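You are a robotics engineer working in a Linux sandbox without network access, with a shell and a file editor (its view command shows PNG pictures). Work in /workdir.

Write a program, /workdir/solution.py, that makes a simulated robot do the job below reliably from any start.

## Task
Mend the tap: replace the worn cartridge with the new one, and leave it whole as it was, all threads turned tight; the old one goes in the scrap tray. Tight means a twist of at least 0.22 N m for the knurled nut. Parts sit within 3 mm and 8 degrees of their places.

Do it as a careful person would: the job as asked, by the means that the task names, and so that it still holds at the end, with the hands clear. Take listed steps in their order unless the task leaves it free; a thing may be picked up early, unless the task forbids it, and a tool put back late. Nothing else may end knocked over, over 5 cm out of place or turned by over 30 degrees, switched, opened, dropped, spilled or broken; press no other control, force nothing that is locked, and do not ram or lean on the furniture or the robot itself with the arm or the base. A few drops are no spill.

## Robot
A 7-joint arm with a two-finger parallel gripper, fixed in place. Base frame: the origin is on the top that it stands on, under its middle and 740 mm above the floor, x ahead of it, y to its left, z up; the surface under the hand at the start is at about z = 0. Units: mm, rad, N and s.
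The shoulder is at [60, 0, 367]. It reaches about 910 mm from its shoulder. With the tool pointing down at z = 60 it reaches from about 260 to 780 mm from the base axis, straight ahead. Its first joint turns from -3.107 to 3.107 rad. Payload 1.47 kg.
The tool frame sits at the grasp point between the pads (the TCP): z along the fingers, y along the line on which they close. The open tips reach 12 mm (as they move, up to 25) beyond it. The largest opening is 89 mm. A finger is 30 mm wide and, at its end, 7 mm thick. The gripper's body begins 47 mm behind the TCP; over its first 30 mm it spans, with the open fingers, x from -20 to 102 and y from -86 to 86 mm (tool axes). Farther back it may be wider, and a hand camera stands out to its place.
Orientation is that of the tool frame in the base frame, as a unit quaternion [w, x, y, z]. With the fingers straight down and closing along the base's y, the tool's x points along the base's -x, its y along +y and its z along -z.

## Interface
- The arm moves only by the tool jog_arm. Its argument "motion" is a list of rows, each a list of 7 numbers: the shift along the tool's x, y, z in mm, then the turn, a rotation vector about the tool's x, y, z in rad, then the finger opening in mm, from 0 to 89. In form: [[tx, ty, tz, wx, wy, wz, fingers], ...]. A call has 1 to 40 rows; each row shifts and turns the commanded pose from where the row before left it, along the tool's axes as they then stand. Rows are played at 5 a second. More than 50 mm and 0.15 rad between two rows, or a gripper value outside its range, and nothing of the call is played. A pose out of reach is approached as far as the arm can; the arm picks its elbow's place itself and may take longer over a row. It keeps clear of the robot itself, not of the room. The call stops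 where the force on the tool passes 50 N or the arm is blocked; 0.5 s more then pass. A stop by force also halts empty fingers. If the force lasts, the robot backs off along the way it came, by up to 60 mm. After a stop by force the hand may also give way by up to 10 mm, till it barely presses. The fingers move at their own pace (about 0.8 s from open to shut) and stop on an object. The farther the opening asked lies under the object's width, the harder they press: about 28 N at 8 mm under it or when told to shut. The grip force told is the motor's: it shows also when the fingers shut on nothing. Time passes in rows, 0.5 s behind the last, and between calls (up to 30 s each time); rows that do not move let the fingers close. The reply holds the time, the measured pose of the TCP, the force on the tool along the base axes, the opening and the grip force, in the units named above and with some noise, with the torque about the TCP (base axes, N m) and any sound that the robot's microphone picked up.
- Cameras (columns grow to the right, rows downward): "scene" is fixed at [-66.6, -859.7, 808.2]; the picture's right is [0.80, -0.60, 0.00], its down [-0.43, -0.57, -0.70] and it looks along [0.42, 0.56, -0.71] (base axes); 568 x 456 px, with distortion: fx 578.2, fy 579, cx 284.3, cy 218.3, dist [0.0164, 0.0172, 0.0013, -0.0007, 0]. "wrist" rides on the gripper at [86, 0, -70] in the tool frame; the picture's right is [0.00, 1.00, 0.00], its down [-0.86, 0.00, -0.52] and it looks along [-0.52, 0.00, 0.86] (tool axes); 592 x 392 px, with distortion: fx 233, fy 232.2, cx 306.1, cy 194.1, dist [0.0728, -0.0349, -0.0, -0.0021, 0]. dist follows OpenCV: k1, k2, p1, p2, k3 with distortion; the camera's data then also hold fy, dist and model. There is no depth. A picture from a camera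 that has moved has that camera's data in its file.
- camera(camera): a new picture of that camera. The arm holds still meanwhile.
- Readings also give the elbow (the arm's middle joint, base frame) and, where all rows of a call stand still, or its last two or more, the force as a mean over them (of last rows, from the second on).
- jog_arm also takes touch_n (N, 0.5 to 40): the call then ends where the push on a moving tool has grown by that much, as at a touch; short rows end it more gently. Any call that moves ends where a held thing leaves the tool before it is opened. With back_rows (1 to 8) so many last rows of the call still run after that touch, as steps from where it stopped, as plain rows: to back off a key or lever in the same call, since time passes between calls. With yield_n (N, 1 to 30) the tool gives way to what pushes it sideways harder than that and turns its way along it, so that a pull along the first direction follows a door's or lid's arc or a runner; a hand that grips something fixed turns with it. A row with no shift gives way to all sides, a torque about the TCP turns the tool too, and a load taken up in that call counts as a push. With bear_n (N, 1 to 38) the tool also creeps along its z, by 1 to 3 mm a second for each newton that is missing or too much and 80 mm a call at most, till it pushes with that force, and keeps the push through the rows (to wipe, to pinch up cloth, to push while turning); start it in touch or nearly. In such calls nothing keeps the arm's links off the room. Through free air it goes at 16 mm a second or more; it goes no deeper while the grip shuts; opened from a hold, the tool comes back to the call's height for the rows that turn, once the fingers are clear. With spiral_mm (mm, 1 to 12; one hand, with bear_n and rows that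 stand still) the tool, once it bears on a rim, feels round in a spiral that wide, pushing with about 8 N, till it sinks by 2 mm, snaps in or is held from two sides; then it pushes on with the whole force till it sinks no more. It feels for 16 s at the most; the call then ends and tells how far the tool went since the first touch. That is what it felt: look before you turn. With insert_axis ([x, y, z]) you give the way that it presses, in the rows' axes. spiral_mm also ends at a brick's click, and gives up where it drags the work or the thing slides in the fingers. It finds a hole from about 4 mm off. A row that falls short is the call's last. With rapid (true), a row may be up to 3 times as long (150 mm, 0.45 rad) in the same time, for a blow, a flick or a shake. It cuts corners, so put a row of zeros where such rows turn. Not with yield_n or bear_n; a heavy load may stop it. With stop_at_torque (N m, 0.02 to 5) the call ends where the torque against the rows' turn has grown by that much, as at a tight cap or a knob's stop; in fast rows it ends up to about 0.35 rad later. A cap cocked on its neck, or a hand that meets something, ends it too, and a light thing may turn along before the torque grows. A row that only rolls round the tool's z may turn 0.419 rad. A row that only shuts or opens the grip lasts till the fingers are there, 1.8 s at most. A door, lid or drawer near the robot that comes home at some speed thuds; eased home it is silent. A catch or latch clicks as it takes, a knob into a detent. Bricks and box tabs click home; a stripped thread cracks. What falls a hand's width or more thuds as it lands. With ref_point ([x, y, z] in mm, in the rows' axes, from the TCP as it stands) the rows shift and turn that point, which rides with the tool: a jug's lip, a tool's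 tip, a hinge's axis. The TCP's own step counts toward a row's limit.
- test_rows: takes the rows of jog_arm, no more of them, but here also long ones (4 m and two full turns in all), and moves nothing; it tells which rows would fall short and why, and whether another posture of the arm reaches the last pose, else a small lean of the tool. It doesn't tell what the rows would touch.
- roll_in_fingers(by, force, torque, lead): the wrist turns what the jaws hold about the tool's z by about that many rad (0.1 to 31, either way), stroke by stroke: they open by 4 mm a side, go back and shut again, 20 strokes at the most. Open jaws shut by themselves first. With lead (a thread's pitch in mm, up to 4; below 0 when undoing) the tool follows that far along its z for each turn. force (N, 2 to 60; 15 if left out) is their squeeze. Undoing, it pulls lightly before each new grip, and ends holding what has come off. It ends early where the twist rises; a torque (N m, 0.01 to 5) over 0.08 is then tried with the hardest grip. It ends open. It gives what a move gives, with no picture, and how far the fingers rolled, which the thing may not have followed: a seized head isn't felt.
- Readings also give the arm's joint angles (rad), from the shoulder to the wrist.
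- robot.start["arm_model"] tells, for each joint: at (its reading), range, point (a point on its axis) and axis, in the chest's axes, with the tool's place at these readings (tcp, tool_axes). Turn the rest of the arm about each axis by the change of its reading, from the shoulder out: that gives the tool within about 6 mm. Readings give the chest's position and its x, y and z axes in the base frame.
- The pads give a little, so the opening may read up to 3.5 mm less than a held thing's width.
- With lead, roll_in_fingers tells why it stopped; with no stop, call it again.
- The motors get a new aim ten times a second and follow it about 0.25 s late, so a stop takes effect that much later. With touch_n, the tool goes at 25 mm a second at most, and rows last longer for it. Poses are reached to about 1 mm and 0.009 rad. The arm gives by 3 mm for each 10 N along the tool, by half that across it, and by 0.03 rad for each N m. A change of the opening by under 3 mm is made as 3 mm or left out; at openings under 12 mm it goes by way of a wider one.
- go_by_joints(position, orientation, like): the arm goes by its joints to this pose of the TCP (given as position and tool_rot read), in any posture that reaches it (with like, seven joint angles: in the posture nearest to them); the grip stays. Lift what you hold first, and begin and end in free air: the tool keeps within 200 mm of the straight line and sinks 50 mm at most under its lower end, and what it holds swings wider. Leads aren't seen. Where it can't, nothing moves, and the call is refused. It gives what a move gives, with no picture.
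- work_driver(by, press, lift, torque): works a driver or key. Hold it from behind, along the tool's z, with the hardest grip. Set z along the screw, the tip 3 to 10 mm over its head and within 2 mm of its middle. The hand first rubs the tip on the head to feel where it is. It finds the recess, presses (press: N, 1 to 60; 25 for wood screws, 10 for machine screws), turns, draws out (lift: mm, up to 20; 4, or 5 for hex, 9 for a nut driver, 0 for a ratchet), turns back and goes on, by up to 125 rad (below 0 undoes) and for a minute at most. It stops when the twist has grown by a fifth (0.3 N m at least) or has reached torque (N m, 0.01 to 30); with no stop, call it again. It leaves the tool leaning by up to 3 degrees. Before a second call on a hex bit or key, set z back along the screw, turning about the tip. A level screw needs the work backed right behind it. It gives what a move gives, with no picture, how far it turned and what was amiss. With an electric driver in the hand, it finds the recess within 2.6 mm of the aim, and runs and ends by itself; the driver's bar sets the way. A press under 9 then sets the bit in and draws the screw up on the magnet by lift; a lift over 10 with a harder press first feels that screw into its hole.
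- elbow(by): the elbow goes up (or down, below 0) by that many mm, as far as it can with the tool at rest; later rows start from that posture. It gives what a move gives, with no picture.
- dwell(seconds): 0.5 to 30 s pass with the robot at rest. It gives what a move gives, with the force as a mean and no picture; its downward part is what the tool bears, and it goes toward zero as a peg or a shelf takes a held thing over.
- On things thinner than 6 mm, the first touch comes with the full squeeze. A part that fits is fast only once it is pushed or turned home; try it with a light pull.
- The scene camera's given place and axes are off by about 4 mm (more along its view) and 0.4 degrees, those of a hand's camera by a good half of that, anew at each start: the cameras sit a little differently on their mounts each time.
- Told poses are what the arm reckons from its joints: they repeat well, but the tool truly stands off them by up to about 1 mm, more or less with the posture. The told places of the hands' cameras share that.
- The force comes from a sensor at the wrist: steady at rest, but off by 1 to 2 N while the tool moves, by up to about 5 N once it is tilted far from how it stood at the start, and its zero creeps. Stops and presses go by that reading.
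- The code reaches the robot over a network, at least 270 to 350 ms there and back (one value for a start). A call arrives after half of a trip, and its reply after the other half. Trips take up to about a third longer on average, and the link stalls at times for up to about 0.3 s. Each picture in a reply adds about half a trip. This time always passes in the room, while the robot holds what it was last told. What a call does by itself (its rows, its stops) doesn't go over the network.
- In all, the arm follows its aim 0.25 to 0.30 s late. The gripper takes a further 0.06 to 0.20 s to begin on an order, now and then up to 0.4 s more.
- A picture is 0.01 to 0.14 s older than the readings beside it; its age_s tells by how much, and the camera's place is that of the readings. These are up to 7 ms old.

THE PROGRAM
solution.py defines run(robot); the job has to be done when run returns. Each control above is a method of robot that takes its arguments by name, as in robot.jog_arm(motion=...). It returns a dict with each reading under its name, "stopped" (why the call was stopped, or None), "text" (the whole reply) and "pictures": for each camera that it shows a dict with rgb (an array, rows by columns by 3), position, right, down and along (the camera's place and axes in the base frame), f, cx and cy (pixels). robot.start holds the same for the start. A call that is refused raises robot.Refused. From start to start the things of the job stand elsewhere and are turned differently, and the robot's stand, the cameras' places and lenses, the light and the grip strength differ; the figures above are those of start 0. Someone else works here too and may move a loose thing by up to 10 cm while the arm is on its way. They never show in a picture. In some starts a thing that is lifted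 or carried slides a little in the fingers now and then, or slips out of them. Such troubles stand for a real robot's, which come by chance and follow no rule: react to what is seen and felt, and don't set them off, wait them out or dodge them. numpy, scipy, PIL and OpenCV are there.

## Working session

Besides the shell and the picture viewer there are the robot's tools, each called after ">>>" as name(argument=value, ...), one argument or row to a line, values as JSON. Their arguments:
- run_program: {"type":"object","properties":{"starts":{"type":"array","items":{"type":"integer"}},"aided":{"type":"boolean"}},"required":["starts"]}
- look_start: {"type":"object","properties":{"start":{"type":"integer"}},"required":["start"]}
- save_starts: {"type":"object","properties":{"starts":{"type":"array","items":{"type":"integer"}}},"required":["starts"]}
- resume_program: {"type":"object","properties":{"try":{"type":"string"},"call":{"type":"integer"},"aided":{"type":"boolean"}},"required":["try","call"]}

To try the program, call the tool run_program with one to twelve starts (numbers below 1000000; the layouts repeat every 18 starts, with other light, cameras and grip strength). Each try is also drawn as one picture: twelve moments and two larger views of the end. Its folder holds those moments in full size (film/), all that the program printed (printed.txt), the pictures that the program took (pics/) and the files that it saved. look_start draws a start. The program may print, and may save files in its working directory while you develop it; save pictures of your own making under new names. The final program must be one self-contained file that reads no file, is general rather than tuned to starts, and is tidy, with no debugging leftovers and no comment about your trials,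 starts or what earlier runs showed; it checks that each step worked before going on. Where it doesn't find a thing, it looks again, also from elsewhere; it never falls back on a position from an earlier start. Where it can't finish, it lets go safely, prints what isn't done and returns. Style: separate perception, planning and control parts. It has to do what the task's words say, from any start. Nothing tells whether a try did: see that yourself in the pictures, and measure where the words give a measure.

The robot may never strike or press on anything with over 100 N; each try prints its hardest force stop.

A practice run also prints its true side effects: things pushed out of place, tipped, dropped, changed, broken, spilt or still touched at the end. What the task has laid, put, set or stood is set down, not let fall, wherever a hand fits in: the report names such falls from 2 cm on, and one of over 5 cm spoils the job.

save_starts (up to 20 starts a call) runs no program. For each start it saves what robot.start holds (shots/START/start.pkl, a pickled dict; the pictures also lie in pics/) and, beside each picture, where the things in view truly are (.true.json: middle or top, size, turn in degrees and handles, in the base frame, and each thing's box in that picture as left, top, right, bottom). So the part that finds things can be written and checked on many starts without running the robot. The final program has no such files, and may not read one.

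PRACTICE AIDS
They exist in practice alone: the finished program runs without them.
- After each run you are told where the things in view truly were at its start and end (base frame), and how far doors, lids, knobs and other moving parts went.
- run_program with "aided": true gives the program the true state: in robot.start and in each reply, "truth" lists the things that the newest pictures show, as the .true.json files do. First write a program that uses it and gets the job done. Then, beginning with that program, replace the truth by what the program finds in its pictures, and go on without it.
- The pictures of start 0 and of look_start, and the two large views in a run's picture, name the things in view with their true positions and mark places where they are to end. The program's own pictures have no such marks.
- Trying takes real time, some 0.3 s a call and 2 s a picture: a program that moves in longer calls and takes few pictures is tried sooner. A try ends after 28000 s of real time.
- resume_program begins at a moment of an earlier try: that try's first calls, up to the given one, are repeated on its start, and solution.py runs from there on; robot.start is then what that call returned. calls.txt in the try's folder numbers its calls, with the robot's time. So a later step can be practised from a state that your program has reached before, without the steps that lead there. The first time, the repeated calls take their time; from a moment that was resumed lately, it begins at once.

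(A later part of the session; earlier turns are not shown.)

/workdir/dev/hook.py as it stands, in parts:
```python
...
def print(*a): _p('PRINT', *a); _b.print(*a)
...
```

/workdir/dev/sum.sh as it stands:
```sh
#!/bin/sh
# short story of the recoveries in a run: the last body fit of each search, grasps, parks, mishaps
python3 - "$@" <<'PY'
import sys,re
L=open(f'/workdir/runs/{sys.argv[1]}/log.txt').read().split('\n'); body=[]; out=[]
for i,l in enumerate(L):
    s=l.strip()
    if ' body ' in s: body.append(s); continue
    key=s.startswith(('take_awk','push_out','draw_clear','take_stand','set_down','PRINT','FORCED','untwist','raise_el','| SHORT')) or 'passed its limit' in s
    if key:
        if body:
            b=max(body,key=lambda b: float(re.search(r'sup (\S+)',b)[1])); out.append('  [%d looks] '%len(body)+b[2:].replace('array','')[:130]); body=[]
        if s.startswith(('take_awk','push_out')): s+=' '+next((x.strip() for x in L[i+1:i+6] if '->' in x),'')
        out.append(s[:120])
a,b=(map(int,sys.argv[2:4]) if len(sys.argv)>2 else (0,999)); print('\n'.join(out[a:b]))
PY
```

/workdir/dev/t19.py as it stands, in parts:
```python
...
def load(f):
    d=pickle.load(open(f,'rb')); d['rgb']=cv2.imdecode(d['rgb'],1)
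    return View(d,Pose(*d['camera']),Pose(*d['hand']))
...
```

```bash
cd /workdir; sed -n 620,655p runs/079_start340/log.txt | cut -c1-200; sed -n 872,893p runs/079_start340/log.txt | cut -c1-200; cat dev/hook.py
```

```text
        travel t=1662 [558.2  95.8 110. ] y-120 p-0 r2.3
        | #140 body dome cover [565.6 108.8   0. ] sup 0.32 tilt 74 TRUE (90, array([ 466.2, -105.8,    7. ]))
      inspect t=1669 dome cover 
        travel t=1669 [ 658.3 -179.4  338. ] y-147 p-0 r2.3
        travel t=1682 [ 685.4 -175.4  338. ] y-16 p-0 r0.0
        travel t=1688 [ 664.3 -157.9  338. ] y116 p-0 r-2.3
        | #143 body dome cover [ 670.9 -171.3    0. ] sup 0.35 tilt 102 TRUE (90, array([ 620. , -369.1,   -1. ]))
  press_on t=1694 dome cover
    put_on t=1694 dome cover
      take_loose t=1694 dome cover
        push_out t=1694 dome cover
          -> False
        take_awkward t=1694 dome cover
          choose t=1694 
            -> [ 667.6 -211.    41. ] y-125 p30 r1.8
          approach t=1694 [ 667.6 -211.    41. ] y-125 p30 r1.8 68.0
            travel t=1703 [ 631.7 -262.1  150. ] y-125 p30 r1.8
              ROLL 1.018 [297.9, -76.1, 530.1]
          RAISED Missed the dome cover was not where the fingers reached for it
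        RAISED Missed the dome cover was not where the fingers reached for it
      RAISED Missed the dome cover was not where the fingers reached for it
    RAISED Missed the dome cover was not where the fingers reached for it
PRINT Mishap: the dome cover was not where the fingers reached for it.
  recover t=1725 
    search t=1737 dome cover
      travel t=1738 [ 663.1 -217.3  200. ] y-20 p-0 r0.0
        | stop: stopped in row 24: the force on the tool passed its limit at 50 N (the [ 676.7 -210.3  244.4] [-0.1  2.2  6.4] 79.1
        RAISED Trouble the arm was stopped in row 24: the force on the tool passed its limit at 50 N (the readings are from after the stop)
      RAISED Trouble the arm was stopped in row 24: the force on the tool passed its limit at 50 N (the readings are from after the stop)
    RAISED Trouble the arm was stopped in row 24: the force on the tool passed its limit at 50 N (the readings are from after the stop)
PRINT Mishap: the arm was stopped in row 24: the force on the tool passed its limit at 50 N (the readings are from after the stop).
  recover t=1745 
  press_on t=1756 dome cover
    put_on t=1756 dome cover
      take_loose t=1756 dome cover
        search t=1756 dome cover
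        travel t=2522 [369.2  -7.8 158. ] y30 p-0 r-0.5
        travel t=2530 [346.8  -3.6 110. ] y129 p-0 r-2.3
        | #239 body dome cover [356.2 -15.3  -0. ] sup 0.30 tilt 86 TRUE (90, array([ 345. , -206.3,   12.4]))
      travel t=2535 [441.5 -18.2 290. ] y-129 p-0 r2.2
      | #242 find dome cover (290, 0.0) sup 0.42 [458.  -21.8   0. ] err [-111.1  433.   -12.2] 98deg tilt 90
      | #242 strays [[706.0, -74.0], [690.0, -226.0], [626.0, -182.0], [222.0, 50.0]] TRUE [51.0, 163.0, 27.0]
      inspect t=2553 dome cover 
        travel t=2553 [694.3 -84.1 170. ] y-138 p-0 r2.3
        travel t=2559 [704.9 -59.2 116. ] y92 p-0 r-1.7
        travel t=2568 [696.9 -61.9 110. ] y125 p-0 r-2.3
          raise_elbow t=2568
        | #243 body dome cover [705.5 -74.2   0. ] sup 0.28 tilt 74 TRUE (90, array([ 668.9, -205.3,    1.5]))
      inspect t=2573 dome cover 
        travel t=2573 [ 692.4 -211.4  188. ] y79 p-0 r-1.7
        travel t=2584 [ 690.7 -241.1  170. ] y-86 p-0 r1.1
        travel t=2592 [ 676.4 -233.3  164. ] y-152 p-0 r2.3
          | stop: stopped in row 8: the force on the tool passed its limit at 50 N (the  [ 694.5 -212.8  185.5] [-3.9  1.9  2.8] 88.0
          RAISED Trouble the arm was stopped in row 8: the force on the tool passed its limit at 50 N (the readings are from after the stop)
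        RAISED Trouble the arm was stopped in row 8: the force on the tool passed its limit at 50 N (the readings are from after the stop)
      RAISED Trouble the arm was stopped in row 8: the force on the tool passed its limit at 50 N (the readings are from after the stop)
    RAISED Trouble the arm was stopped in row 8: the force on the tool passed its limit at 50 N (the readings are from after the stop)
PRINT Mishap: the arm was stopped in row 8: the force on the tool passed its limit at 50 N (the readings are from after the stop).


import builtins as _b, pickle as _pk, sys as _sys, time as _time, traceback as _tb
np.set_printoptions(precision=1, suppress=True, linewidth=200)
_log = open('log.txt', 'w')
def _p(*a): _b.print(*a, file=_log, flush=True)
def print(*a): _p('PRINT', *a); _b.print(*a)
_S = dict(n=0, truth={}, t=0, depth=0, calls=0, job=None)
_NAMES = {'handle': 'tap handle'}
def _true(part):
    t = _S['truth'].get(_NAMES.get(part.name, part.name))
    if not t: return None
    c = np.array(t['centre'], float); y = np.radians(t['yaw'] - 90); f = np.array([np.cos(y), np.sin(y), 0])
    c -= f * (27.5 if part is HANDLE else 1.5 if part in CARTRIDGES else 0); c[2] -= part.height / 2
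    return Pose.of(*c, y), t['tilt']
def _err(part, pose):
    t = _true(part)
    if t is None or pose is None: return ''
    return 'err %s %.0fdeg tilt %s' % (_S['job'].arm.pose.R.T @ (pose.p - t[0].p), np.degrees(wrap(pose.yaw - t[0].yaw)), t[1])
_note0 = Arm._note
def _note(self, reply):
    _S['t'] = reply['t']; _S['last'] = reply
    if reply['stopped']: _p('  ' * _S['depth'] + '| stop:', reply['stopped'].replace('the force on the tool changed by as much as was asked','TOUCH').split(';')[0][:70], np.array(reply['position']), np.array(reply['contact_force']), reply['finger_gap'])
    for k in reply:
        if k.startswith('out of') and reply[k] != 'row 1': _p('  ' * _S['depth'] + '| SHORT', reply[k], np.array(reply['position']))
    if reply.get('heard') : _p('  ' * _S['depth'] + '| heard:', reply['heard'])
    return _note0(self, reply)
Arm._note = _note
_look0 = Arm.look
def _look(self, camera='wrist'):
    f = _sys._getframe(1)
    while f.f_code.co_name in ('look', '<listcomp>', '_w', 'look_from'): f = f.f_back
    rep = self.robot.camera(camera=camera); rb = self.robot; self.robot = type('R', (), dict(camera=lambda s, camera: rep))(); v = _look0(self, camera); self.robot = rb; _S['n'] += 1
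    _S['truth'] = {t['name']: t for t in rep.get('truth') or []}
    d = dict(rep['pictures'][camera]); d['rgb'] = cv2.imencode('.png', np.asarray(d['rgb']))[1]
    j = _S['job']
    d.update(hand=(self.pose.p, self.pose.R), camera=(v.camera.p, v.camera.R), truth=rep.get('truth'), gap=self.gap, holding=self.holding and self.holding.name,
             tap=j.plan.tap and (j.plan.tap.p, j.plan.tap.R), places={k.name: (q.p, q.R) for k, q in j.plan.places.items()}, held=j.held and (j.held.p, j.held.R))
    _pk.dump(d, open('%03d_%s.pkl' % (_S['n'], f.f_code.co_name), 'wb'))
    return v
Arm.look = _look
_fit0 = fit_part
def fit_part(view, part, pose, spread, **k):
    r = _fit0(view, part, pose, spread, **k)
    if _sys._getframe(1).f_code.co_name != '<listcomp>' and not _sys._getframe(1).f_code.co_name.startswith('find_'):
        _p('  ' * _S['depth'] + '| #%d fit' % _S['n'], part.name, 'sup %.2f' % r[1], 'moved', r[0].p - pose.p, 'tilt %.1f' % np.degrees(r[0].tilt), _err(part, r[0]))
    return r
_find0 = find_part
def find_part(view, part, *a):
    r = _find0(view, part, *a); _p('  ' * _S['depth'] + '| #%d find' % _S['n'], part.name, a[1:], 'sup %.2f' % r[1], r[0] and r[0].p, _err(part, r[0])); return r
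_slide0 = find_slide
def find_slide(view, part, pose):
    r = _slide0(view, part, pose); _p('  ' * _S['depth'] + '| #%d slide' % _S['n'], part.name, 'sup %.2f' % r[1], 'moved', view.hand.R.T @ (r[0].p - pose.p), 'tilt %.1f' % np.degrees(r[0].tilt), _err(part, r[0])); return r
_car0 = Planner.carriages
def _car(self, *a):
    r = _car0(self, *a)
    if _sys._getframe(2).f_code.co_name == 'travel': _p('  ' * _S['depth'] + '| way', ' '.join('%d,%d,%d' % tuple(self.tap.local((q @ a[-1]).p)) for q in r[0]))
    return r
Planner.carriages = _car
_body0 = find_body
def find_body(views, part, point):
    r = _body0(views, part, point); t = _S['truth'].get(_NAMES.get(part.name, part.name))
    _p('  ' * _S['depth'] + '| #%d body' % (_S['n'] - 2), part.name, point, 'sup %.2f tilt %.0f' % (r[1], np.degrees(r[0].tilt)), 'TRUE', t and (t['tilt'], r[0].at(UP * part.height / 2) - t['centre'])); return r
_str0 = find_strays
def find_strays(*a):
    r = _str0(*a); t = _S['truth'].get(_NAMES.get(a[1].name, a[1].name)); _p('  ' * _S['depth'] + '| #%d strays' % _S['n'], r[:4, :2].round().tolist(), 'TRUE', t and t['centre']); return r
_lug0 = find_lug
def find_lug(*a):
    r = _lug0(*a); _p('  ' * _S['depth'] + '| #%d lug %.2f' % (_S['n'], r[1]), _err(NEW, r[0])); return r
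def _show(x):
    if isinstance(x, Pose): return '%s y%.0f p%.0f r%.1f' % (x.p, np.degrees(x.yaw), np.degrees(x.pitch), wrist_roll(x))
    return x.name if isinstance(x, Part) else repr(x)[:30] if isinstance(x, (bool, float, str, int)) else ''
def _wrap(cls, name):
    fn = getattr(cls, name)
    def _w(self, *a, **k):
        if cls is Job: _S['job'] = self
        _p('  ' * _S['depth'] + '%s t=%.0f' % (name, _S['t']), *map(_show, a)); _S['depth'] += 1
        try:
            r = fn(self, *a, **k)
            if _show(r): _p('  ' * _S['depth'] + '->', _show(r))
            if name == 'note_grip': _p('  ' * _S['depth'] + 'held', _show(self.held), 'gap', self.arm.gap)
            if name == 'travel' and abs(self.arm.roll - wrist_roll(self.arm.pose)) > 0.5: _p('  ' * _S['depth'] + 'ROLL', self.arm.roll, _S['last']['elbow'])
            if name == 'travel' and abs(self.arm.joints[0] - heading(self.arm.pose.p)) > 0.7: _p('  ' * _S['depth'] + 'WOUND', self.arm.joints, _S['last']['elbow'])
            return r
        except Exception as e:
            _p('  ' * _S['depth'] + 'RAISED', type(e).__name__, e); raise
        finally: _S['depth'] -= 1
    setattr(cls, name, _w)
for _n, _f in list(vars(Job).items()):
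    if callable(_f) and _n not in ('__init__', 'look', 'route', 'above', 'descend', 'is_on_tap', 'attempt', 'limber', 'look_from', 'leads', 'sightings'): _wrap(Job, _n)
for _n in ('wiggle', 'feel_round', 'press', 'go_by_joints', 'swivel', 'raise_elbow'): _wrap(Arm, _n)
_run0 = run
def run(robot):
    try: _run0(robot)
    except Exception: _p(_tb.format_exc()); _b.print('EXC', _tb.format_exc()[-250:])
    _b.print('t', _S['t'], 'looks', _S['n'], 'cpu %.0f' % _time.process_time())
```

View /workdir/runs/079_start340/film/09_1797s.png

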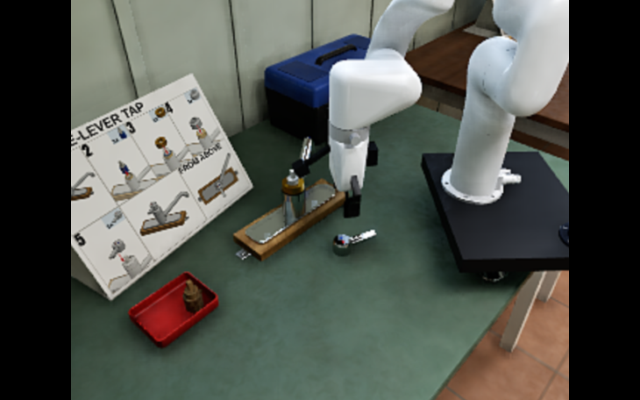

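```bash
cd /workdir; dev/sum.sh 079_start346 | cut -c1-200 | tail -32; grep -n "passed its limit" runs/079_start346/log.txt | cut -c1-160
```

```text
  [2 looks] #139 body dome cover [432.5 135.6   0. ] sup 0.33 tilt 91 TRUE (180, ([291.3, 112. ,  20.6]))
take_awkward t=1644 dome cover -> [458.9  97.6  51.7] y-46 p-32 r1.0
draw_clear t=1669 dome cover 53.0
PRINT Mishap: the dome cover was not reached.
  [9 looks] #157 body dome cover [193.8 -17.1   0. ] sup 0.30 tilt 179 TRUE (180, ([-1.3,  2. , -1.3]))
raise_elbow t=1922
  [5 looks] #177 body dome cover [421.  12.   0.] sup 0.27 tilt 89 TRUE (180, ([263.2,  66.1,  11.4]))
raise_elbow t=2050
  [2 looks] #191 body dome cover [446.7 191.4   0. ] sup 0.04 tilt 90 TRUE (180, ([291.4, 236.6,  27.5]))
raise_elbow t=2110
  [1 looks] #198 body dome cover [ 282.3 -161.9    0. ] sup 0.10 tilt 131 TRUE (180, ([125.5, -82.4,   8.2]))
raise_elbow t=2132
  [2 looks] #204 body dome cover [ 354.4 -301.7   -0. ] sup 0.17 tilt 79 TRUE (180, ([ 149.2, -286.1,   46.8]))
raise_elbow t=2193
  [3 looks] #214 body dome cover [162.4 -22.9   0. ] sup 0.35 tilt 179 TRUE (180, ([-0.9,  1.7, -1.4]))
take_awkward t=2256 dome cover -> [178.8 -12.8  30.6] y30 p30 r-0.6
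| SHORT row 5 (row 5: joint 4 at its end (1 is at the shoulder); short by 1.0 mm and 0.105 rad) [199.1  -1.2  77. ]
untwist t=2287
| SHORT row 1 (row 1: joint 4 at its end (1 is at the shoulder); short by 8.0 mm and 0.0 rad) [201.6  -0.8  82.9]
raise_elbow t=2328
| SHORT row 1 (row 1: joint 4 at its end (1 is at the shoulder); short by 7.0 mm and 0.052 rad) [202.5  -1.1  82.7]
raise_elbow t=2332
PRINT Mishap: the arm reaches no fitting pose.
| SHORT row 2 (row 2: joint 4 at its end (1 is at the shoulder); short by 6.0 mm and 0.0 rad) [204.   -0.8  87.2]
PRINT Mishap: a pose is out of the arm's reach.
PRINT Gave up pressing on the dome cover: a pose is out of the arm's reach.
untwist t=2375
| SHORT row 4 (row 4: joint 4 at its end (1 is at the shoulder); short by 5.0 mm and 0.052 rad) [205.5  -0.3  85. ]
raise_elbow t=2417
raise_elbow t=2426
set_down t=2446 [389.1 401.3  34.5] y60 p-60 r-0.2
PRINT Not done: pressing on the dome cover; pressing on the handle.
524:          | stop: stopped in row 17: the force on the tool passed its limit at 56 N (the [ 488.7 -376.6  333.4] [0.9 0.3 0.7] 88.8
525:          RAISED Trouble the arm was stopped in row 17: the force on the tool passed its limit at 56 N (the readings are from after the stop)
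526:        RAISED Trouble the arm was stopped in row 17: the force on the tool passed its limit at 56 N (the readings are from after the stop)
527:      RAISED Trouble the arm was stopped in row 17: the force on the tool passed its limit at 56 N (the readings are from after the stop)
528:    RAISED Trouble the arm was stopped in row 17: the force on the tool passed its limit at 56 N (the readings are from after the stop)
529:PRINT Mishap: the arm was stopped in row 17: the force on the tool passed its limit at 56 N (the readings are from after the stop).
```

```bash
cd /workdir; python3 - <<'E'
import pickle,glob
last=None
for f in sorted(glob.glob('runs/079_start341/*.pkl')):
    d=pickle.load(open(f,'rb'))
    for t in d['truth'] or []:
        if 'box' in t['name']:
            k=(t['centre'],t['yaw'])
            if k!=last: print(f,t); last=k
E
grep -n "#2[3-9] \|#3[0-9] \|#4[0-3] \|take_awk\|WOUND\|ROLL\|untwist\|stop:\|elbow\|travel" runs/079_start341/log.txt | sed -n 40,130p | cut -c1-170
```

```text
149:          | #28 fit new cartridge sup 0.69 moved [ 0.2  0.3 -0. ] tilt 0.0 err [ 0.3 -0.5  0. ] 3deg tilt 0
151:            | #29 fit new cartridge sup 0.60 moved [0.2 0.1 0. ] tilt 0.0 err [ 0.5 -0.8  0. ] 3deg tilt 0
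152:            | #29 fit new cartridge sup 0.54 moved [-0.1 -0.3 -0.7] tilt 0.0 err [ 0.2 -0.8 -0.7] 3deg tilt 0
155:      travel t=406 [352.8 -37.6 200.7] y15 p0 r-0.4
164:      travel t=419 [352.8 -38.  200. ] y-7 p-0 r0.0
165:      | #30 find new cartridge (200, 0.0) sup 0.47 [379.4 -33.3   0. ] err [0.9 1.2 0. ] 155deg tilt 0
166:      | #30 strays [[385.0, -34.0]] TRUE [377.0, -35.0, 33.0]
168:        travel t=422 [389.5 -48.3 170. ] y-72 p-0 r1.1
169:        travel t=426 [399.7 -35.6 170. ] y-6 p-0 r0.0
170:        travel t=430 [398.2 -27.2 140. ] y27 p-0 r-0.6
171:        | #31 body new cartridge [384.8 -34.    0. ] sup 0.51 tilt 1 TRUE (0, array([ 1.9,  1.5, -2.2]))
179:            travel t=444 [466.6 -42.3 144.4] y150 p-32 r-2.7
180:          | stop: stopped in row 28: TOUCH [410.5  -8.7  37. ] [2.  0.5 0.1] 0.0
188:      travel t=469 [378.4 -32.9 200. ] y-6 p-0 r0.0
189:      | #34 find new cartridge (200, 0.0) sup 0.64 [370.2 -48.6  -0. ] err [ 1.8  0.2 -0. ] 163deg tilt 0
191:        travel t=475 [362.1 -36.  152. ] y123 p-0 r-2.3
192:        travel t=482 [385.  -50.9 170. ] y-9 p-0 r0.0
193:        travel t=488 [358.6 -58.1 164. ] y-141 p-0 r2.3
194:        | #35 body new cartridge [370.2 -48.6  -0. ] sup 0.54 tilt 0 TRUE (0, array([ 2.6,  0.3, -1.8]))
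202:            travel t=504 [465.7 -38.4 144.4] y165 p-32 r-3.0
203:          | stop: stopped in row 8: TOUCH [393.4 -36.2  33.4] [ 2.5 -2.  -1.3] 0.0
206:          travel t=534 [362.8 -63.9 200. ] y-12 p-0 r0.0
207:          | #38 find new cartridge (200, 0.0) sup 0.57 [364.2 -56.4   0. ] err [0.7 0.4 0. ] 167deg tilt 0
209:            travel t=541 [356.4 -43.6 152. ] y121 p-0 r-2.3
210:            travel t=548 [378.9 -59.1 164. ] y-11 p-0 r0.0
211:            travel t=554 [352.3 -65.6 164. ] y-142 p-0 r2.3
212:            | #39 body new cartridge [364.2 -56.4   0. ] sup 0.50 tilt 1 TRUE (0, array([ 1.8,  0.6, -1.8]))
215:        take_awkward t=560 new cartridge
219:            travel t=570 [ 275.4 -144.6   97. ] y45 p-57 r-1.4
220:              ROLL -2.454 [-78.9, -172.9, 565.0]
221:              WOUND [0.695, -0.738, -2.133, 2.742, 0.298, 0.63, -2.454] [-78.9, -172.9, 565.0]
222:          | stop: stopped in row 8: TOUCH [345.1 -76.   33.3] [ 0.7 -0.2  1.4] 48.0
231:      travel t=610 [386.  -95.5 200. ] y-16 p-0 r0.0
232:      | #42 find new cartridge (200, 0.0) sup 0.78 [385.4 -96.3   0. ] err [0.8 0.6 0. ] 167deg tilt 0
234:        travel t=615 [395.2 -84.9 170. ] y49 p-0 r-1.1
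235:        travel t=620 [ 399.8 -100.6  146. ] y-16 p-0 r0.0
236:        travel t=624 [ 387.4 -111.2  158. ] y-82 p-0 r1.1
237:        | #43 body new cartridge [385.4 -96.3   0. ] sup 0.57 tilt 1 TRUE (0, array([ 2. ,  0.6, -2.2]))
242:          travel t=628 [301.7 -71.7 190. ] y-17 p-0 r0.0
248:          travel t=636 [442.8 -30.8 190. ] y-131 p-0 r2.2
254:          travel t=642 [ 397.6 -183.   190. ] y98 p-0 r-2.2
262:          travel t=653 [385.3 -96.6 200. ] y-17 p-0 r0.0
265:            travel t=658 [395.6 -84.6 170. ] y49 p-0 r-1.1
266:            travel t=662 [ 400.2 -100.3  146. ] y-16 p-0 r0.0
267:            travel t=666 [ 387.8 -110.9  158. ] y-82 p-0 r1.1
270:          travel t=671 [301.3 -71.6 190. ] y-17 p-0 r0.0
276:          travel t=679 [442.4 -30.6 190. ] y-131 p-0 r2.2
282:          travel t=685 [ 397.2 -182.8  190. ] y98 p-0 r-2.2
290:          travel t=696 [385.  -96.4 200. ] y-17 p-0 r0.0
293:            travel t=701 [395.3 -84.8 170. ] y49 p-0 r-1.1
294:            travel t=705 [ 399.9 -100.5  146. ] y-16 p-0 r0.0
295:            travel t=710 [ 387.5 -111.1  158. ] y-82 p-0 r1.1
298:          travel t=714 [301.4 -71.6 190. ] y-17 p-0 r0.0
304:          travel t=722 [442.5 -30.7 190. ] y-131 p-0 r2.2
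305:            WOUND [-0.871, -0.058, 0.794, 2.529, 0.068, 0.661, 2.152] [101.0, 8.9, 662.1]
311:          travel t=728 [ 397.4 -182.9  190. ] y98 p-0 r-2.2
319:          travel t=738 [385.1 -96.4 200. ] y-17 p-0 r0.0
322:            travel t=743 [395.4 -85.2 170. ] y49 p-0 r-1.1
323:            travel t=748 [ 400.1 -100.8  146. ] y-17 p-0 r0.0
324:            travel t=752 [ 387.7 -111.4  158. ] y-82 p-0 r1.1
327:          travel t=756 [301.3 -71.6 190. ] y-17 p-0 r0.0
333:          travel t=765 [442.4 -30.6 190. ] y-131 p-0 r2.2
334:            WOUND [-0.843, -0.058, 0.768, 2.532, 0.065, 0.656, 2.157] [101.0, 8.9, 662.0]
340:          travel t=770 [ 397.3 -182.8  190. ] y98 p-0 r-2.2
348:          travel t=781 [385.  -96.4 200. ] y-17 p-0 r0.0
351:            travel t=786 [395.3 -85.5 170. ] y49 p-0 r-1.1
352:            travel t=791 [ 399.9 -101.1  146. ] y-17 p-0 r0.0
353:            travel t=795 [ 387.5 -111.7  158. ] y-82 p-0 r1.1
356:          travel t=799 [301.3 -71.6 190. ] y-17 p-0 r0.0
362:          travel t=808 [442.4 -30.7 190. ] y-131 p-0 r2.2
363:            WOUND [-1.199, -0.101, 1.124, 2.532, 0.155, 0.663, 2.094] [101.0, 23.9, 661.1]
369:          travel t=813 [ 397.2 -182.9  190. ] y98 p-0 r-2.2
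377:          travel t=824 [385.  -96.5 200. ] y-17 p-0 r0.0
378:            WOUND [-1.007, -0.291, 0.747, 2.67, 0.297, 0.712, -0.222] [64.8, 58.9, 658.9]
381:            travel t=829 [395.4 -85.2 170. ] y49 p-0 r-1.1
382:            travel t=834 [ 400.  -100.8  146. ] y-17 p-0 r0.0
383:              WOUND [-1.009, -0.003, 0.721, 2.662, 0.0, 0.482, -0.002] [110.0, -14.1, 659.9]
384:            travel t=838 [ 387.6 -111.4  158. ] y-82 p-0 r1.1
385:              WOUND [-1.162, -0.11, 0.859, 2.691, 0.168, 0.524, 0.984] [96.9, 14.0, 662.3]
388:          travel t=842 [301.5 -71.8 190. ] y-17 p-0 r0.0
394:          travel t=851 [442.6 -30.9 190. ] y-131 p-0 r2.2
395:            WOUND [-1.442, -0.22, 1.379, 2.525, 0.34, 0.691, 1.95] [103.8, 60.1, 655.1]
401:          travel t=856 [ 397.4 -183.1  190. ] y98 p-0 r-2.2
402:            untwist t=856
403:              raise_elbow t=864
413:          travel t=875 [385.2 -96.6 200. ] y-17 p-0 r0.0
416:            travel t=880 [ 387.9 -111.4  158. ] y-82 p-0 r1.1
417:            travel t=885 [ 400.3 -100.8  146. ] y-16 p-0 r0.0
418:            travel t=889 [395.6 -85.1 170. ] y49 p-0 r-1.1
421:          travel t=893 [301.7 -71.8 190. ] y-17 p-0 r0.0
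427:          travel t=901 [442.9 -30.8 190. ] y-131 p-0 r2.2Traceback (most recent call last):
  File "<stdin>", line 7, in <module>
KeyError: 'yaw'
```

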